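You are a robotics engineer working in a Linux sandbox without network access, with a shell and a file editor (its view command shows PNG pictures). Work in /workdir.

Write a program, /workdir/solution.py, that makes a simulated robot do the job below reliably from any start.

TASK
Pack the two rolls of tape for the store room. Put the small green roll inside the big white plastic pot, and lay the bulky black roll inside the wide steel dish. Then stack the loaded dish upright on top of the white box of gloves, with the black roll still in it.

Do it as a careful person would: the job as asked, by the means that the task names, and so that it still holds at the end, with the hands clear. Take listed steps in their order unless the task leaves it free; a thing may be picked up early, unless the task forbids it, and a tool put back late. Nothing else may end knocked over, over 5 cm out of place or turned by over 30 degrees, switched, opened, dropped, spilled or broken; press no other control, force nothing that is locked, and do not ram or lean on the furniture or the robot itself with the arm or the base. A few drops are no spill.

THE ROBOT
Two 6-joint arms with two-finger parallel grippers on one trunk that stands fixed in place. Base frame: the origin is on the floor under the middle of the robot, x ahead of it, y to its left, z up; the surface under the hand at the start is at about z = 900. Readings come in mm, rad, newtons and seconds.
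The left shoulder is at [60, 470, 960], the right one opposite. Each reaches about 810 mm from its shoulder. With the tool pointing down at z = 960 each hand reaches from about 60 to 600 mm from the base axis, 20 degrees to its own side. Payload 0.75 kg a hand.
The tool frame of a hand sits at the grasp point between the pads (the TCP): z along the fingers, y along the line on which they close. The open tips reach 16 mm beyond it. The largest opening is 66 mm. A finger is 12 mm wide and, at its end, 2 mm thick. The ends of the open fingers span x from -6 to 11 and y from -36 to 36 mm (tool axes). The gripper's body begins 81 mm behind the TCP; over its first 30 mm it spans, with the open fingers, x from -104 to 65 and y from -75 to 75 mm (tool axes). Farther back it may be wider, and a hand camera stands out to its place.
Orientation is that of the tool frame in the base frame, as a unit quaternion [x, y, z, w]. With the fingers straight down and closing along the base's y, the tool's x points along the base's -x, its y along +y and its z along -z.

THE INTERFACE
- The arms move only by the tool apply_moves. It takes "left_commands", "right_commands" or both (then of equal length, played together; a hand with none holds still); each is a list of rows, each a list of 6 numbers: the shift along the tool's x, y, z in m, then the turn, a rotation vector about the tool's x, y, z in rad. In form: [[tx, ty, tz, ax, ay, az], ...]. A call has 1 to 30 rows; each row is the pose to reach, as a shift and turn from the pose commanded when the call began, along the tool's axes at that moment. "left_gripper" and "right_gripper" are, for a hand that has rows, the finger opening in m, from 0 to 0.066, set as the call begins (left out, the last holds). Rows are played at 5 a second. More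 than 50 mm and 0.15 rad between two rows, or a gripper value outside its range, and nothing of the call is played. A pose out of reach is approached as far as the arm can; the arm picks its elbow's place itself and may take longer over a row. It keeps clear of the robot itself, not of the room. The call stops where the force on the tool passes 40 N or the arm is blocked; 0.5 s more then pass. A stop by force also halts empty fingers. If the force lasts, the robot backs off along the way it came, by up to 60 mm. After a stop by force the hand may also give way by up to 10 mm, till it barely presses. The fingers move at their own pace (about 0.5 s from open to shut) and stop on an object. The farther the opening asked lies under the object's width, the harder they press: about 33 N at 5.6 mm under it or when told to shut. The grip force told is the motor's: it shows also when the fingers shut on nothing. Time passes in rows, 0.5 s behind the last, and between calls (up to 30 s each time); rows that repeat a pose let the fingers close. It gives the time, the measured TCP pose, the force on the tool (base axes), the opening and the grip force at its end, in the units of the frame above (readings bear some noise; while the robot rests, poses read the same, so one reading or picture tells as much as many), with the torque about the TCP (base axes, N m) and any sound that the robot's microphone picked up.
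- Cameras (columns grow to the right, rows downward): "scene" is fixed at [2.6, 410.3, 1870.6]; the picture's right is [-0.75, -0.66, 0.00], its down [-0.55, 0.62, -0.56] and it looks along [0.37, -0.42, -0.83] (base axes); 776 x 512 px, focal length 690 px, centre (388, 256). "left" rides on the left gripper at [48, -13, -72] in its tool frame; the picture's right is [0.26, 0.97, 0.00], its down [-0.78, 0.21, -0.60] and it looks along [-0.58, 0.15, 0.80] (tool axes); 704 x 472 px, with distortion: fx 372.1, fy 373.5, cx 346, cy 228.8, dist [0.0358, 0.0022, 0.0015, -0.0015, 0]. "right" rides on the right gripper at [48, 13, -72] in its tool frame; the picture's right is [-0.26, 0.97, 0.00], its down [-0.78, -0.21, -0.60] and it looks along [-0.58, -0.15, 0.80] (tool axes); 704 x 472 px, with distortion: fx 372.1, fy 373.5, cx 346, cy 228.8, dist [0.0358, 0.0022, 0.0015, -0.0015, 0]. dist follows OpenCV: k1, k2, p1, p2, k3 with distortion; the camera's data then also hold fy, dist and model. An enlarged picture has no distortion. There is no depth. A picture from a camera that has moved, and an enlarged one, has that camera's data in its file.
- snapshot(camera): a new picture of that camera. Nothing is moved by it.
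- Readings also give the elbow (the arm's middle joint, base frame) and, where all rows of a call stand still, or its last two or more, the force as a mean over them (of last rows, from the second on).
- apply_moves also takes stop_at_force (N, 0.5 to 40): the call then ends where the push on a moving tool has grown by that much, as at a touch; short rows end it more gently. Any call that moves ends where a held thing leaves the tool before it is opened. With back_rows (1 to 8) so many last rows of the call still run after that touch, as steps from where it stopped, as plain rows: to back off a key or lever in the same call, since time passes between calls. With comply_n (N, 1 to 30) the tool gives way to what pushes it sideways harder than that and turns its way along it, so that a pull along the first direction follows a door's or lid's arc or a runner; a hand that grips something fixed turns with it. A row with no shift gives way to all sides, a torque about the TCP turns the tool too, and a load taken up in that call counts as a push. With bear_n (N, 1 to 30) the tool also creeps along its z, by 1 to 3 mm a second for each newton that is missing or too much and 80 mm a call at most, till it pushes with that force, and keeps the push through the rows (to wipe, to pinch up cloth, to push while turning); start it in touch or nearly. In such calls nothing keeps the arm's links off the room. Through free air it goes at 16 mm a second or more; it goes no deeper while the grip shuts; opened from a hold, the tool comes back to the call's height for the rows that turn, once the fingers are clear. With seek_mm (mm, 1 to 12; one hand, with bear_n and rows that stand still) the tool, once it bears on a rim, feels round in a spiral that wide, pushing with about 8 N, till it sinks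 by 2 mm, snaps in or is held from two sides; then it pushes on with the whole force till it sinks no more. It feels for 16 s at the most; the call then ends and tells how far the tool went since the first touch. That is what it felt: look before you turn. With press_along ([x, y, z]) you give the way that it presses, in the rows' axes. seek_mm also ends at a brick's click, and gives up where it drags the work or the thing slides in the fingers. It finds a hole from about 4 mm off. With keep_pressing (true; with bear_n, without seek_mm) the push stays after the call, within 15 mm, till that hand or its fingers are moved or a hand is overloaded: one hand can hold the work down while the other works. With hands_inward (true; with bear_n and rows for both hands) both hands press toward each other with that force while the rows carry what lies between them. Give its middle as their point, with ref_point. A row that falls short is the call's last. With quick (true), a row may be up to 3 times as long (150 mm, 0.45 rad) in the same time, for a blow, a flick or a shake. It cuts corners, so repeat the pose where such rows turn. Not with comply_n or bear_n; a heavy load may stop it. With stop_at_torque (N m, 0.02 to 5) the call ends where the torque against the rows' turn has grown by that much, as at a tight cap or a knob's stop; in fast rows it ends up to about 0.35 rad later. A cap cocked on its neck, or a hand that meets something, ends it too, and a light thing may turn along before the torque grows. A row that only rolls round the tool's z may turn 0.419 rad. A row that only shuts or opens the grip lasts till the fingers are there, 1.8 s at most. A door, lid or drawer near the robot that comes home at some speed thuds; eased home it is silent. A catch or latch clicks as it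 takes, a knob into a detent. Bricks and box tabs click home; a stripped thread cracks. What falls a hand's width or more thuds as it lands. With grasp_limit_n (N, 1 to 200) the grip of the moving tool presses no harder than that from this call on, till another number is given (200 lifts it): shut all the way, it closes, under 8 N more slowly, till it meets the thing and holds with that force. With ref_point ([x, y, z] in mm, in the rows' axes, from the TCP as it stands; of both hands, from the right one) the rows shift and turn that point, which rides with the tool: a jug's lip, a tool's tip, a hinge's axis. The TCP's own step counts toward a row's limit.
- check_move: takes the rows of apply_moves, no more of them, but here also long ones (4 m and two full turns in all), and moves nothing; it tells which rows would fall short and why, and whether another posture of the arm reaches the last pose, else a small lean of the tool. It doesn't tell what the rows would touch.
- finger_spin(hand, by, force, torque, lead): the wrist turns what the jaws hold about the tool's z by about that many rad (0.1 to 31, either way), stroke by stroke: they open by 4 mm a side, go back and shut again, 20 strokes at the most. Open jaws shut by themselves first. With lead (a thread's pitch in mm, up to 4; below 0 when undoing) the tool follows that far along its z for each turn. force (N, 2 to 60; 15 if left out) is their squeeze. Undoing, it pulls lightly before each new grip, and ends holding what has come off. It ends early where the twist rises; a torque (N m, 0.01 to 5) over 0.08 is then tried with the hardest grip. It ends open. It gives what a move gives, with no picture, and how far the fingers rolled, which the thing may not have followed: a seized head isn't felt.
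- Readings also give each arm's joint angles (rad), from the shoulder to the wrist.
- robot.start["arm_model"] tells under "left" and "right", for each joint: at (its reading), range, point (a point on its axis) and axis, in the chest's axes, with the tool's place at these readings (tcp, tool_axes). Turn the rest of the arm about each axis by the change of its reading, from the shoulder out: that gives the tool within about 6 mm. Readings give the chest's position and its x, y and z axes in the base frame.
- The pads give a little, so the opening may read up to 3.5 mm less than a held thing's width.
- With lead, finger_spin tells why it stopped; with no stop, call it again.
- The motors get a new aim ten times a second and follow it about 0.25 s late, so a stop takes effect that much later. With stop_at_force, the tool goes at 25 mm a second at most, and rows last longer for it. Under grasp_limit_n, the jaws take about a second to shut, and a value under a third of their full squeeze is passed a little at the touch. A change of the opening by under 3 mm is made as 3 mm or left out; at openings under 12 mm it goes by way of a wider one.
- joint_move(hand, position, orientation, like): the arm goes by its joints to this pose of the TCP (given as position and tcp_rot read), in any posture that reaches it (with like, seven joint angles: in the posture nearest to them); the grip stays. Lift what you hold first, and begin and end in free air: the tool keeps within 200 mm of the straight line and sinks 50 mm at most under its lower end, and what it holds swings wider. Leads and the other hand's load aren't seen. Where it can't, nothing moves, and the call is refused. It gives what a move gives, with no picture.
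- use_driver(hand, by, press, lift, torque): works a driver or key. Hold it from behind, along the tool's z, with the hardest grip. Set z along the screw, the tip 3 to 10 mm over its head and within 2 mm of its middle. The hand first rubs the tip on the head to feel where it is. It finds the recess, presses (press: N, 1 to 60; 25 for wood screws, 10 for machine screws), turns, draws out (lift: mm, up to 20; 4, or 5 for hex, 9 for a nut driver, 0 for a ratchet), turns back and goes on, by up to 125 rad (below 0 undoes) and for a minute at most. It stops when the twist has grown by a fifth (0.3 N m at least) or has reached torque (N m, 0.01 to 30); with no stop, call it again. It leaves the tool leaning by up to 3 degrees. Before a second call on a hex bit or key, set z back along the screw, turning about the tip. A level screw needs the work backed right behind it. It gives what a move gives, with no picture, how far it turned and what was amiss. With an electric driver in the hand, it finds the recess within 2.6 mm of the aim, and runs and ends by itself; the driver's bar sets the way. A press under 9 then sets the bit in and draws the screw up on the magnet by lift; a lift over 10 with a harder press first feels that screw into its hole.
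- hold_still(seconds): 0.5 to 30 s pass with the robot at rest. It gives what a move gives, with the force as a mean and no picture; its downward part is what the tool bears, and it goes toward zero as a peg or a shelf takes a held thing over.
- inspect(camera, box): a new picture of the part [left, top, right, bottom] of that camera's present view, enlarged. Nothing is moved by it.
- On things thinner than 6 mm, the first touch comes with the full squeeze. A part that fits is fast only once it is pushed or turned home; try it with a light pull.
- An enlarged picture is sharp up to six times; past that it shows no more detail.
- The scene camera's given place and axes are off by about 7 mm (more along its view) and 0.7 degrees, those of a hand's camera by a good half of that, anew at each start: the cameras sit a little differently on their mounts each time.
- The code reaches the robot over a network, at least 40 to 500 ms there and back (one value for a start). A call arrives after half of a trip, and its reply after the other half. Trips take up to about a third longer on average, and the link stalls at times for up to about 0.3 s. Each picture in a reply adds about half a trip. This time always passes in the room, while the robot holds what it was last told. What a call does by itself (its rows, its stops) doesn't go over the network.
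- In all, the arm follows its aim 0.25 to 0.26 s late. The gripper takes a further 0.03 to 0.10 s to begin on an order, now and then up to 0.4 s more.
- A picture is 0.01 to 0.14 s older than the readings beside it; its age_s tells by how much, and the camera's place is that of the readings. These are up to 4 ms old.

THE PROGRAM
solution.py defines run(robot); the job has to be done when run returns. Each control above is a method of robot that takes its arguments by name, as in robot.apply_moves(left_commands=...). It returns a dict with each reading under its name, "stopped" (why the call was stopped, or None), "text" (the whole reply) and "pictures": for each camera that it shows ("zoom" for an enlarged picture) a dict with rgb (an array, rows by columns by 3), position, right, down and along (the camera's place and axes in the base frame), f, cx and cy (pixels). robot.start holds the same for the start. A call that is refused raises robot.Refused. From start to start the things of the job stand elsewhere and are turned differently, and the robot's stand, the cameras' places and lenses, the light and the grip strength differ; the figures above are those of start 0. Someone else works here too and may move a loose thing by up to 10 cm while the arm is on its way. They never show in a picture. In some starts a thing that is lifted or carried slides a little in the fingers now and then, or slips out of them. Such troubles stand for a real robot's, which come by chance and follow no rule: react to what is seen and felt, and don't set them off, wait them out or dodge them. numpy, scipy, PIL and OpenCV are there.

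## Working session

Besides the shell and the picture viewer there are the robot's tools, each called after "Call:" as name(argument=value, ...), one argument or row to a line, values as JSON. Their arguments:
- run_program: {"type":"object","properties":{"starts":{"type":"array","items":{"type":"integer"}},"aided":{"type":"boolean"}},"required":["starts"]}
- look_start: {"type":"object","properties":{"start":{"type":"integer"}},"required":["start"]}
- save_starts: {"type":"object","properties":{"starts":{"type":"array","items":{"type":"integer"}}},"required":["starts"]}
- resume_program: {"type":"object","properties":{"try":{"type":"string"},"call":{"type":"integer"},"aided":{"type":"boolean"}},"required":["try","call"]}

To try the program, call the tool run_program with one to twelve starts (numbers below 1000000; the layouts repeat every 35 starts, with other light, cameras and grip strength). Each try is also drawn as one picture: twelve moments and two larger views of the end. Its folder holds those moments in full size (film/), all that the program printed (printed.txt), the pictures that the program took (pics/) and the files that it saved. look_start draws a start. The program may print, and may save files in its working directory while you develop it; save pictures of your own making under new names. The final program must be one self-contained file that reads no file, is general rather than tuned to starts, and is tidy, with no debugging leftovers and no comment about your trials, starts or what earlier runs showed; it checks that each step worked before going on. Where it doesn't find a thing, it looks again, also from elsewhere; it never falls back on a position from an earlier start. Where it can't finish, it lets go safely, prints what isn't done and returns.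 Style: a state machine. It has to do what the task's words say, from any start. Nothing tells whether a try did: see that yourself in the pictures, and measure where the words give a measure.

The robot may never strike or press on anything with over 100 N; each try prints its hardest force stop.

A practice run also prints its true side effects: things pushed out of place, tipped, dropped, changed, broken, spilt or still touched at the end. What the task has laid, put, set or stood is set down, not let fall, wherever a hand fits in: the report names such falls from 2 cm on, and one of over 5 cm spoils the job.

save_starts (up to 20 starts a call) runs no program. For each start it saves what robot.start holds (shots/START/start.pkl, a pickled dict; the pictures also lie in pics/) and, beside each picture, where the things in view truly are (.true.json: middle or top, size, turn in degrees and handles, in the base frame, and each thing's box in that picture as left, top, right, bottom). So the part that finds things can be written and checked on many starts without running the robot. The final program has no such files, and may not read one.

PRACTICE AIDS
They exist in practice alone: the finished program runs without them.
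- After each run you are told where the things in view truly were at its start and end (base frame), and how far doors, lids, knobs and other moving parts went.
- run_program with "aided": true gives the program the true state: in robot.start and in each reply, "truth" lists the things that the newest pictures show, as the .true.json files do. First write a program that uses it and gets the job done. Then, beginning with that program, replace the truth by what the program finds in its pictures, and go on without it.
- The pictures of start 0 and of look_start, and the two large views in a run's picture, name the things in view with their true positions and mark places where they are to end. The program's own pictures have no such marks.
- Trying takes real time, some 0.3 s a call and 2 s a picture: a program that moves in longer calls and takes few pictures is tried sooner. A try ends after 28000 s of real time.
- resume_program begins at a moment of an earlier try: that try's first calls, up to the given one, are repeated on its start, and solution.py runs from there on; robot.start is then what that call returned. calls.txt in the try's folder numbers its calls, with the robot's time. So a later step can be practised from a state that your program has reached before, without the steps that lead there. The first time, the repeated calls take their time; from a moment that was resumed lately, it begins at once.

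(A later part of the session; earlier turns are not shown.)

```bash
cd /workdir; f=runs/013_start32/trace.txt; n=$(grep -n "PREVIEW black" $f | head -1 | cut -d: -f1); sed -n "$n,\$p" $f | cut -c1-200 | grep -v "zoom\|SURVEY\|RECOVER" | head -120
```

```text
[438] t764 PREVIEW black roll right 
   [440] hand dish [ 431.9 -107.8  901.7] tilt1.6 q0.81 s0.86 near [436.1 -79.5 883.9]  TRUE [426.0, -112.0] z900.0 t0
   shift [  5.7  17.4 -16.1]
[441] t773 PICK black roll right 
   [444] hand black roll [ 414.8 -316.5  900.9] tilt0.3 q0.96 s1.00 near [ 424.1 -285.3  883.9]  TRUE [415.0, -318.0] z900.0 t0
   [447] hand black roll [ 413.6 -318.   900.7] tilt1.4 q0.98 s0.41 near [ 413.9 -316.7  900.7]  TRUE [415.0, -318.0] z900.0 t0
   [449] last black roll [ 414.9 -315.5  899.9] tilt0.0 q1.00 s0.42 d [-0.   0.3 -0.2]
   feel False 968:0.5/6 959:0.1/8 940:0.1/7 xy [-0.3 -0.3]
   gap 17.3 grip 33 [ 462.2 -313.1  939.6]
   hold gap 17.3 [ 460.2 -313.4  960.1]  TRUE [413.0, -321.0] z920.0 t2  TRUE [426.0, -112.0] z900.0 t0
[455] t800 CARRY black roll right Stance(azimuth=0, side=-1, pitch=-12)
   glance [-65.   37.5   0. ]
   hold gap 17.1 [ 377.8 -116.6 1030.1]  TRUE [362.0, -80.0] z974.0 t4  TRUE [426.0, -112.0] z900.0 t0
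[459] t805 AIM black roll right 
   [460] confirm dish [ 424.7 -102.6  905. ] tilt0.5 q1.00 s0.23 aim [ 426.5 -107.1  902.2] 20  TRUE [426.0, -112.0] z900.0 t0
   hold gap 17.1 [ 438.3 -150.9 1022.2]  TRUE [422.0, -113.0] z971.0 t2  TRUE [426.0, -112.0] z900.0 t0
[463] t809 SET_DOWN black roll right Stance(azimuth=285, side=-1, pitch=-12)
   feel True 1006:4.2/5 996:0.0/4 987:0.7/5 981:0.4/5 975:0.1/5 970:-1.2/4 966:1.0/5 963:1.2/5 960:0.8/10 957:3.4/16 xy [0.7 0.4]
   hold gap 17.3 [ 442.1 -152.1  960.2]  TRUE [425.0, -114.0] z914.0 t0  TRUE [426.0, -112.0] z900.0 t0
   gap 30.2 grip 0 [ 441.7 -154.1  956.7]
[476] t826 CHECK black roll right 
   [479] hand black roll [ 427.5 -105.   917.5] tilt2.2 q0.99 s1.00 near [ 426.5 -107.1  916.2]  TRUE [425.0, -114.0] z914.0 t0
   [479] confirm dish [ 428.4 -101.9  904.1] tilt2.3 q0.87 s0.47 aim [ 427.7 -104.4  903.5] 8  TRUE [426.0, -112.0] z900.0 t0
   scene black roll [428.6 -77.4 915.8] tilt0.0 q0.93 s1.00  TRUE [425.0, -114.0] z914.0 t0
[481] t832 PREVIEW black roll right 
   [483] hand dish [ 426.8 -112.2  901.4] tilt1.1 q0.88 s0.55 near [ 426.3 -109.7  902.3]  TRUE [426.0, -112.0] z900.0 t0
   shift [  5.7  17.4 -16.1]
[484] t837 PICK black roll right 
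   [486] hand black roll [ 426.8 -110.1  917.5] tilt1.0 q0.83 s1.00 near [428.6 -77.4 915.8]  TRUE [425.0, -114.0] z914.0 t0
   [489] hand black roll [ 428.3 -112.4  913.8] tilt1.5 q0.82 s0.86 near [ 425.1 -112.9  916.6]  TRUE [425.0, -114.0] z914.0 t0
   [492] last black roll [ 426.9 -109.9  914.9] tilt0.1 q0.95 s0.77 d [-0.1  0.2  0.3]
   feel False 982:0.5/8 973:1.3/7 954:3.2/16 xy [ 0.  -0.8]
   gap 17.1 grip 33 [ 412.2 -157.   952.9]
   hold gap 17.1 [ 410.9 -158.8  976.5]  TRUE [424.0, -119.0] z934.0 t2  TRUE [425.0, -118.0] z900.0 t0
[502] t864 CARRY black roll right Stance(azimuth=255, side=1, pitch=0)
   glance [0. 0. 0.]
   hold gap 17.1 [ 406.8 -146.3 1017. ]  TRUE [431.0, -111.0] z976.0 t1  TRUE [425.0, -118.0] z900.0 t0
[506] t867 AIM black roll right 
   [507] confirm dish [ 426.5 -113.9  901.4] tilt0.4 q0.67 s0.14 aim [ 429.7 -109.8  902.9] 20  TRUE [425.0, -118.0] z900.0 t0
   hold gap 17.1 [ 401.1 -147.7 1022.7]  TRUE [426.0, -112.0] z983.0 t1  TRUE [425.0, -118.0] z900.0 t0
[510] t870 SET_DOWN black roll right Stance(azimuth=240, side=1, pitch=0)
   feel True 1006:-1.6/3 996:2.9/2 987:3.1/3 981:3.1/3 975:4.1/4 970:5.9/-2 966:4.0/4 963:0.1/5 960:-0.6/4 957:-0.6/5 954:-1.2/14 951:1.8/14 948:4.8/18 945:7.7/24 xy [ 0.7 -0.5]
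   hold gap 17.1 [ 403.6 -149.9  952.6]  TRUE [428.0, -115.0] z914.0 t0  TRUE [425.0, -117.0] z900.0 t0
   gap 30.0 grip 0 [ 403.3 -150.2  953.2]
[527] t892 CHECK black roll right 
   [530] hand black roll [ 427.1 -109.9  916.9] tilt0.9 q1.00 s1.00 near [ 429.7 -109.8  916.9]  TRUE [428.0, -115.0] z914.0 t0
   [530] confirm dish [ 423.8 -111.3  902.8] tilt1.0 q0.89 s0.43 aim [ 427.  -109.8  902.9] 8  TRUE [425.0, -117.0] z900.0 t0
   scene black roll [431.  -78.  916.2] tilt0.0 q0.94 s1.00  TRUE [428.0, -115.0] z914.0 t0
[532] t902 PREVIEW black roll right 
   [534] hand dish [ 427.5 -114.8  901.7] tilt0.1 q0.79 s0.53 near [ 426.5 -113.3  902. ]  TRUE [425.0, -117.0] z900.0 t0
   shift [  5.7  17.4 -16.1]
[535] t907 PICK black roll right 
   [537] hand black roll [ 427.3 -111.1  916.4] tilt0.8 q0.88 s1.00 near [431.  -78.  916.2]  TRUE [428.0, -115.0] z914.0 t0
   [540] hand black roll [ 430.2 -112.3  914.9] tilt0.8 q1.00 s0.49 near [ 427.9 -113.4  916.5]  TRUE [428.0, -115.0] z914.0 t0
   [543] last black roll [ 429.  -111.2  914.8] tilt0.0 q1.00 s0.43 d [-0.1  0.3 -0.2]
   feel False 982:-0.6/7 973:1.4/7 954:1.5/8 xy [0.  0.4]
   gap 17.3 grip 33 [ 408.1 -154.2  953. ]
   hold gap 17.1 [ 406.6 -156.1  977.8]  TRUE [426.0, -118.0] z936.0 t1  TRUE [425.0, -117.0] z900.0 t0
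[550] t927 CARRY black roll right Stance(azimuth=240, side=-1, pitch=0)
   glance [ 0. 25.  0.]
   hold gap 17.1 [ 406.5 -133.8 1027. ]  TRUE [426.0, -95.0] z987.0 t0  TRUE [425.0, -117.0] z900.0 t0
[554] t930 AIM black roll right 
   [555] confirm dish [ 425.3 -113.9  901.6] tilt0.0 q0.40 s0.11 aim [ 427.1 -114.6  901.6] 20  TRUE [425.0, -117.0] z900.0 t0
   hold gap 17.1 [ 408.7 -152.4 1005. ]  TRUE [427.0, -114.0] z962.0 t2  TRUE [425.0, -117.0] z900.0 t0
[559] t934 SET_DOWN black roll right Stance(azimuth=240, side=-1, pitch=0)
   feel True 1005:1.8/3 995:3.9/3 986:4.0/4 980:5.8/-5 974:5.1/4 969:-0.6/3 965:0.1/4 962:0.3/4 959:0.3/4 956:-0.7/4 953:0.5/5 950:3.3/13 xy [ 0.6 -0. ]
   hold gap 17.1 [ 406.8 -157.6  952.9]  TRUE [426.0, -119.0] z914.0 t0  TRUE [425.0, -117.0] z900.0 t0
   gap 30.0 grip 0 [ 406.7 -157.3  948.7]
[574] t953 CHECK black roll right 
   [577] hand black roll [ 424.2 -115.3  916.4] tilt0.7 q1.00 s1.00 near [ 427.1 -114.6  915.6]  TRUE [426.0, -120.0] z914.0 t0
   [577] confirm dish [ 423.5 -112.9  903. ] tilt0.8 q0.93 s0.56 aim [ 424.2 -115.1  902.4] 8  TRUE [425.0, -117.0] z900.0 t0
   scene black roll [428.8 -82.5 916.6] tilt0.0 q0.92 s1.00  TRUE [426.0, -120.0] z914.0 t0
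[579] t960 PREVIEW black roll right 
   [581] hand dish [ 426.5 -120.6  899.1] tilt2.5 q0.89 s0.55 near [ 424.  -115.5  903.1]  TRUE [425.0, -117.0] z900.0 t0
   shift [  5.7  17.4 -16.1]
[582] t965 PICK black roll right 
   [584] hand black roll [ 426.9 -110.9  917.4] tilt2.0 q0.85 s1.00 near [428.8 -82.5 916.6]  TRUE [426.0, -120.0] z914.0 t0
   [587] hand black roll [ 426.8 -117.8  916.2] tilt1.0 q1.00 s0.87 near [ 425.8 -117.3  916.6]  TRUE [426.0, -120.0] z914.0 t0
   [590] last black roll [ 425.9 -115.9  915.1] tilt0.1 q0.99 s0.77 d [-0.3  0.4 -0.9]
   feel False 983:0.5/7 974:-1.6/6 955:3.7/15 xy [0.  0.6]
   gap 19.4 grip 33 [ 381.8 -123.7  954.9]
   hold gap 19.4 [ 378.  -130.   972.8]  TRUE [424.0, -125.0] z928.0 t2  TRUE [429.0, -119.0] z900.0 t0
[600] t992 CARRY black roll right Stance(azimuth=195, side=1, pitch=0)
   [602] search dish none
   glance [ 21.7 -12.5   0. ]
   hold gap 20.1 [ 413.5 -153.5 1022.4]  TRUE [443.0, -129.0] z934.0 t15  TRUE [429.0, -119.0] z900.0 t0
[605] t996 AIM black roll right 
   [606] confirm dish [ 429.7 -115.9  901.3] tilt0.4 q0.36 s0.16 aim [ 428.9 -111.9  902.4] 20  TRUE [429.0, -119.0] z900.0 t0
   hold gap 20.1 [ 398.5 -142.7 1009. ]  TRUE [428.0, -120.0] z920.0 t16  TRUE [429.0, -119.0] z900.0 t0
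[610] t1000 SET_DOWN black roll right Stance(azimuth=225, side=1, pitch=0)
   feel True 1005:0.4/3 995:3.4/3 986:4.8/5 980:6.7/-2 974:6.4/7 969:5.7/12 xy [-0.7 -0.3]
   hold gap 19.2 [ 392.  -143.6  975.1]  TRUE [427.0, -116.0] z914.0 t0  TRUE [429.0, -119.0] z900.0 t0
While laying the black roll inside the dish: the black roll has not come to rest at the height expected.
[619] t1013 PUT_BACK black roll right 
   hold gap 19.2 [ 385.9 -137.7  994.5]  TRUE [427.0, -120.0] z931.0 t1  TRUE [429.0, -119.0] z900.0 t0
   feel True 985:-5.9/2 981:-4.3/1 977:-0.3/-1 973:2.5/-0 969:6.4/7 xy [-0.8 -0. ]
   gap 30.2 grip 0 [ 382.4 -137.4  975.5]
   scene black roll [439.8 -89.6 883.9] tilt0.0 q0.75 s1.00  TRUE [424.0, -119.0] z914.0 t0
   scene dish [440.  -86.2 883.9] tilt0.0 q0.93 s0.71  TRUE [429.0, -119.0] z900.0 t0
[632] t1031 PREVIEW black roll right 
   [634] hand black roll [ 430.8 -117.8  902.9] tilt9.7 q0.44 s1.00 near [439.8 -89.6 883.9]  TRUE [424.0, -119.0] z914.0 t0
   [636] hand black roll [ 424.9 -108.5  897.8] tilt0.6 q0.46 s0.92 near [439.8 -89.6 883.9]  TRUE [424.0, -119.0] z914.0 t0
   [639] hand black roll [ 416.8 -108.7  881.9] tilt3.6 q0.35 s1.00 near [439.8 -89.6 883.9]  TRUE [424.0, -119.0] z914.0 t0
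While laying the black roll inside the dish: the right hand does not see the dish where it was.
[642] t1057 PREVIEW black roll right 
   [644] hand black roll [ 428.3 -117.9  904.6] tilt7.6 q0.45 s1.00 near [439.8 -89.6 883.9]  TRUE [424.0, -119.0] z914.0 t0
   [646] hand black roll [ 422.3 -109.6  890.5] tilt4.1 q0.36 s0.93 near [439.8 -89.6 883.9]  TRUE [424.0, -119.0] z914.0 t0
   [649] hand black roll [ 416.3 -108.4  882. ] tilt3.9 q0.33 s1.00 near [439.8 -89.6 883.9]  TRUE [424.0, -119.0] z914.0 t0
While laying the black roll inside the dish: the right hand does not see the dish where it was.
[652] t1081 PREVIEW black roll right 
   [654] hand black roll [ 432.2 -117.4  900.4] tilt11.4 q0.48 s1.00 near [439.8 -89.6 883.9]  TRUE [424.0, -119.0] z914.0 t0
   [656] hand black roll [ 423.5 -111.2  899.2] tilt2.2 q0.40 s0.94 near [439.8 -89.6 883.9]  TRUE [424.0, -119.0] z914.0 t0
   [659] hand black roll [ 420.4 -105.8  883. ] tilt2.9 q0.30 s1.00 near [439.8 -89.6 883.9]  TRUE [424.0, -119.0] z914.0 t0
While laying the black roll inside the dish: the right hand does not see the dish where it was.
[662] t1106 PREVIEW black roll right 
   [664] hand black roll [ 431.5 -117.   901.4] tilt10.3 q0.46 s1.00 near [439.8 -89.6 883.9]  TRUE [424.0, -119.0] z914.0 t0
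   [666] hand black roll [ 431.7 -116.   900.5] tilt9.6 q0.50 s0.92 near [439.8 -89.6 883.9]  TRUE [424.0, -119.0] z914.0 t0
   [669] hand black roll [ 416.4 -108.6  881. ] tilt3.8 q0.32 s1.00 near [439.8 -89.6 883.9]  TRUE [424.0, -119.0] z914.0 t0
While laying the black roll inside the dish: the right hand does not see the dish where it was.
[672] t1131 PREVIEW black roll right 
```

```bash
cd /workdir; wc -l src/*.py dev/*.py; cat src/a_head.py; cat src/c_arm.py
```

```text
    56 src/a_head.py
   550 src/b_vision.py
   239 src/c_arm.py
   160 src/d_bench.py
   312 src/e_plan.py
   340 src/f_job.py
    22 dev/b1.py
    32 dev/base.py
    11 dev/c1.py
    10 dev/c2.py
    28 dev/e1.py
    29 dev/e2.py
    40 dev/e3.py
    27 dev/e4.py
    74 dev/e5.py
    22 dev/g1.py
    16 dev/g2.py
    59 dev/g3.py
    34 dev/g4.py
    21 dev/lib.py
    14 dev/mont.py
    52 dev/p1.py
    18 dev/p2.py
     9 dev/pic.py
    18 dev/r1.py
     3 dev/sub.py
    11 dev/t1.py
    22 dev/t2.py
    30 dev/t3.py
     8 dev/t4.py
    23 dev/t5.py
    18 dev/tab.py
    81 dev/trace.py
  2389 total
"""Pack two rolls of tape: green into the pot, black into the dish, the dish onto the glove box.

Units are mm and degrees in the base frame.  Things are found by fitting their known shapes to
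edges in the pictures: coarsely with the scene camera, finely with the camera of the working hand.
"""
from copy import copy
from dataclasses import dataclass, replace
from enum import Enum, auto
from functools import cached_property
from itertools import product

import cv2
import numpy as np
from scipy.ndimage import maximum_filter1d
from scipy.optimize import least_squares
from scipy.spatial.transform import Rotation as Rot

UP = np.array([0.0, 0.0, 1.0])
BENCH_Z = 900.0
OPEN = 66.0


def unit(v):
    return v / np.linalg.norm(v, axis=-1, keepdims=True)


def heading(degrees):
    a = np.radians(degrees)
    return np.stack([np.cos(a), np.sin(a), np.zeros_like(a)], axis=-1)


def bearing(v):
    return float(np.degrees(np.arctan2(v[1], v[0])))


def apart(a, b):
    """Horizontal distance."""
    return np.linalg.norm(np.asarray(a)[..., :2] - np.asarray(b)[..., :2], axis=-1)


def angle_between(a, b):
    return float(np.degrees(np.arccos(np.clip(unit(a) @ unit(b), -1, 1))))


def turn_onto(a, b):
    """The shortest rotation that takes direction a to direction b."""
    axis = np.cross(unit(a), unit(b))
    return Rot.from_rotvec(axis / (np.linalg.norm(axis) + 1e-12) * np.radians(angle_between(a, b)))


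def yaw(degrees):
    return Rot.from_euler("z", degrees, degrees=True)


class Trouble(Exception):
    """A step has not worked; the text tells what was seen or felt."""


# -------------------------------------------------------------------------------------- arms

DOWN = Rot.from_quat([0.0, 1.0, 0.0, 0.0])
CRUISE_Z = BENCH_Z + 190
TIP = np.array([3.4, 0.0, 16.0])
RAIL = np.array([(x, y, -73) for x in (-20, 20) for y in (-75, -38, 0, 38, 75)], float)
CAMERA_BLOCK = np.array([(x, y, -71) for x in (42, 63) for y in (-28, 28)], float)
HOUSING = np.array([(x, y, z) for x in (-104, -62) for y in (-24, 24) for z in (-94, -135)], float)
BODY = np.vstack([RAIL, CAMERA_BLOCK, HOUSING, ring(50, -130)[::3], ring(50, -200)[::3]])


def hand_points(gap):
    """Points on the outside of the hand, in the tool frame."""
    levels = [(3, 3, 16), (8, 13, -8), (15, 23, -30), (22, 28, -50)]
    return np.vstack([BODY, [finger_point(side, gap, s * x, y, z)
                             for x, y, z in levels for side in (-1, 1) for s in (-1, 1)]])


def rod(a, b, radius):
    ball = radius * unit(np.array([p for p in product((-1.0, 0.0, 1.0), repeat=3) if any(p)]))
    return np.vstack([a + ball, b + ball])


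@dataclass(frozen=True)
class Pose:
    position: np.ndarray
    rotation: Rot

    def moved(self, shift):
        return Pose(self.position + shift, self.rotation)

    def raised_to(self, height):
        return self.moved(UP * max(height - self.position[2], 0))

    def to_base(self, points):
        return self.rotation.apply(points) + self.position

    def to_tool(self, points):
        return self.rotation.inv().apply(points - self.position)


class Link:
    """The robot's controls together with its newest readings."""

    def __init__(self, robot):
        self.robot = robot
        self.readings = robot.start

    def call(self, control, **arguments):
        try:
            reply = getattr(self.robot, control)(**arguments)
        except self.robot.Refused as refusal:
            raise Trouble(f"{control} was refused: {refusal}") from refusal
        if "left_position" in reply:
            self.readings = reply
        return reply


class Arm:
    """One arm.  Its poses are the readings, corrected by the skew that its camera has measured."""

    def __init__(self, link, name):
        self.link, self.name = link, name
        self.side = 1 if name == "left" else -1
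        start = link.robot.start
        model = start["arm_model"][name]
        shoulder, elbow, wrist = (np.array(model["point"][k]) for k in (1, 3, 5))
        self.shoulder = shoulder + start["chest position"]
        self.upper, self.fore = np.linalg.norm(elbow - shoulder), np.linalg.norm(wrist - elbow)
        self.hand = np.linalg.norm(model["tcp"] - wrist)
        self.camera = HandCamera(self.side)
        self.camera.calibrate(start["pictures"][name])
        self.skew, self.levelled = Rot.identity(), False
        self.aim = self._read_rotation()

    def _read(self, what):
        return np.array(self.link.readings[f"{self.name}_{what}"], float)

    def _read_rotation(self):
        return Rot.from_quat(self._read("tcp_rot"))

    @property
    def pose(self):
        return Pose(self._read("position"), self.skew * self._read_rotation())

    @property
    def gap(self):
        return float(self._read("finger_gap"))

    def view(self):
        picture = self.link.call("snapshot", camera=self.name)["pictures"][self.name]
        return self.camera.view(picture, self.pose.position, self.pose.rotation, self.gap)

    def find(self, view, shape, near, span):
        """The best fit of a thing in a view of the hand's camera, whose tilt may still be unknown."""
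        here, best = self.pose.position, None
        tilts = [] if self.levelled else [Rot.from_rotvec(4 * s, degrees=True) for s in SPOKES[::12]]
        for tilt in [Rot.identity(), *tilts]:
            fit = locate(view, shape, near.swung(tilt, here), span, 12.0, 5.0, near.turn + np.array(shape.turn_play))
            if fit and (best is None or fit.quality > best.quality):
                best = fit
            if best and best.quality > 0.8:
                break
        return best

    def level_by(self, up):
        """Correct the skew by a direction just seen that is known to be upward; gives the correction."""
        turn = turn_onto(up, UP)
        self.skew, self.levelled = turn * self.skew, True
        return turn

    def posture(self, pose):
        """Shoulder-to-wrist distance, bend of the wrist, roll of the hand, elbow and wrist for a pose."""
        _, across, axis = (self.skew.as_matrix().T @ pose.rotation.as_matrix()).T
        wrist = pose.position - self.hand * axis
        distance = np.linalg.norm(wrist - self.shoulder)
        line = (wrist - self.shoulder) / distance
        run = min((distance ** 2 + self.upper ** 2 - self.fore ** 2) / (2 * distance), self.upper)
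        elbow = self.shoulder + run * line + np.sqrt(self.upper ** 2 - run ** 2) * unit(UP - line[2] * line)
        hinge = unit(np.cross(wrist - elbow, axis))
        roll = np.degrees(np.arctan2(np.cross(hinge, across) @ axis, hinge @ across))
        return distance, angle_between(wrist - elbow, axis), roll, elbow, wrist

    def solids(self, pose):
        """Convex pieces that cover the arm in a pose."""
        *_, elbow, wrist = self.posture(pose)
        return [rod(self.shoulder, elbow, 50), rod(elbow, wrist, 55), rod(wrist, pose.to_base(-110 * UP), 50),
                pose.to_base(np.vstack([HOUSING, RAIL - 25 * UP, RAIL])),
                pose.to_base(np.vstack([CAMERA_BLOCK, CAMERA_BLOCK - 35 * UP])),
                pose.to_base(np.vstack(finger_solids(self.gap)))]

    def slack(self, pose):
        """How far a pose lies inside the arm's limits: 25 is ample, and below 0 it is outside.

        The elbow has to stay well bent, since friction reads as a great force along a stretched arm.
        """
        distance, bend, roll, _, _ = self.posture(pose)
        return min(0.35 * (self.upper + self.fore - 10 - distance), distance - 170,
                   3 * (123 - bend), 3 * (bend - 15), 3 * (168 - abs(roll)))

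    def leaned(self, rotation, towards, degrees):
        """A rotation of the hand, with the fingers tipped away from the shoulder and towards a point."""
        return Rot.from_rotvec(unit(np.cross(towards - self.shoulder, UP)) * degrees, degrees=True) * rotation

    def within_reach(self, pose):
        """The pose, with the hand leaning as far as it takes to reach it."""
        best, most = pose, self.slack(pose)
        for lean in range(3, 61, 3):
            if most > 20:
                break
            trial = Pose(pose.position, self.leaned(pose.rotation, pose.position, lean))
            if self.slack(trial) > most:
                best, most = trial, self.slack(trial)
        return best

    def between(self, a, b, count):
        """Poses from a to b on a straight line, with the hand rolling the way that its joint allows."""
        leans = [turn_onto(-UP, p.rotation.apply(UP)) for p in (a, b)]
        turns = []
        for pose, lean in zip((a, b), leans):
            turn = bearing((lean.inv() * pose.rotation).apply([-1.0, 0, 0]))
            natural = bearing(pose.position - self.shoulder) - self.posture(pose)[2]
            turns.append(natural + (turn - natural + 180) % 360 - 180)
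        return [Pose(a.position + t * (b.position - a.position),
                     Rot.from_rotvec((1 - t) * leans[0].as_rotvec() + t * leans[1].as_rotvec())
                     * yaw(turns[0] + t * (turns[1] - turns[0])) * DOWN)
                for t in np.linspace(0, 1, count + 1)[1:]]

    def line(self, a, b, step, turn_step, lean):
        """Poses from a to b, no more than a step and a turn apart."""
        count = max(int(np.ceil(np.linalg.norm(b.position - a.position) / step)), 1)
        while True:
            poses = self.between(a, b, count)
            if lean:
                poses = [self.within_reach(p) for p in poses[:-1]] + [b]
            widest = max(np.degrees((p.rotation * q.rotation.inv()).magnitude()) for p, q in zip([a] + poses, poses))
            if widest <= turn_step or count > 80:
                return poses
            count = int(np.ceil(count * min(max(widest / turn_step, 1.1), 20)))

    def play(self, poses, gap=None):
        """Send poses as rows, each as a change from the pose now read, which makes up for the soft joints."""
        here = self.pose
        for first in range(0, len(poses), 30):
            chunk = poses[first:first + 30]
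            turns = [self.skew.inv() * p.rotation * here.rotation.inv() * self.skew for p in chunk]
            rows = [[*(self.aim.inv().apply(p.position - here.position) / 1000),
                     *self.aim.inv().apply(turn.as_rotvec())] for p, turn in zip(chunk, turns)]
            arguments = {f"{self.name}_commands": [[float(v) for v in row] for row in rows]}
            if gap is not None:
                arguments[f"{self.name}_gripper"] = min(gap, OPEN) / 1000
            stopped = self.link.call("apply_moves", **arguments)["stopped"]
            self.aim, here = turns[-1] * self.aim, chunk[-1]
            if stopped or (self.aim * self._read_rotation().inv()).magnitude() > np.radians(5):
                self.aim = self._read_rotation()
            if stopped:
                raise Trouble(f"the {self.name} arm was stopped: {stopped}")

    def move(self, *targets, step=30.0, turn_step=7.0, gap=None, lean=False):
        poses = [self.pose]
        for target in targets:
            poses += self.line(poses[-1], target, step, turn_step, lean)
        self.play(poses[1:] + poses[-1:], gap)

    def travel(self, goal):
        """Take the empty hand to a pose, above all that stands on the bench, and open it."""
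        if self.pose.position[2] < CRUISE_Z - 20:
            self.move(self.within_reach(self.pose.raised_to(CRUISE_Z)), step=18.0, lean=True)
        self.move(self.within_reach(goal.raised_to(CRUISE_Z)), step=35.0, gap=OPEN, lean=True)
        if goal.position[2] < CRUISE_Z:
            self.move(goal, step=15.0, lean=True)

    def settle(self, target):
        for _ in range(4):
            if np.linalg.norm(self.pose.position - target.position) < 1.5:
                break
            self.move(target, step=4.0, turn_step=2.0)

    def feel_way(self, poses, back, limit):
        """Go through poses that lead against the direction back; tells whether a touch has ended that.

        Friction shows as force too, so a touch is a growing push together with a hand that lags.
        """
        first = free = None
        for pose in poses:
            self.move(pose, step=5.0, turn_step=2.0)
            push, lag = self._read("ft_force") @ back, (self.pose.position - pose.position) @ back
            if first is None:
                first = free = push
            elif (push - free > limit and lag > 1.5) or push - max(first, 0) > 20:
                return True
            if lag < 1.0:
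                free = push
        return False

    def set_gap(self, gap):
        self.play([self.pose] * 6, gap)
```

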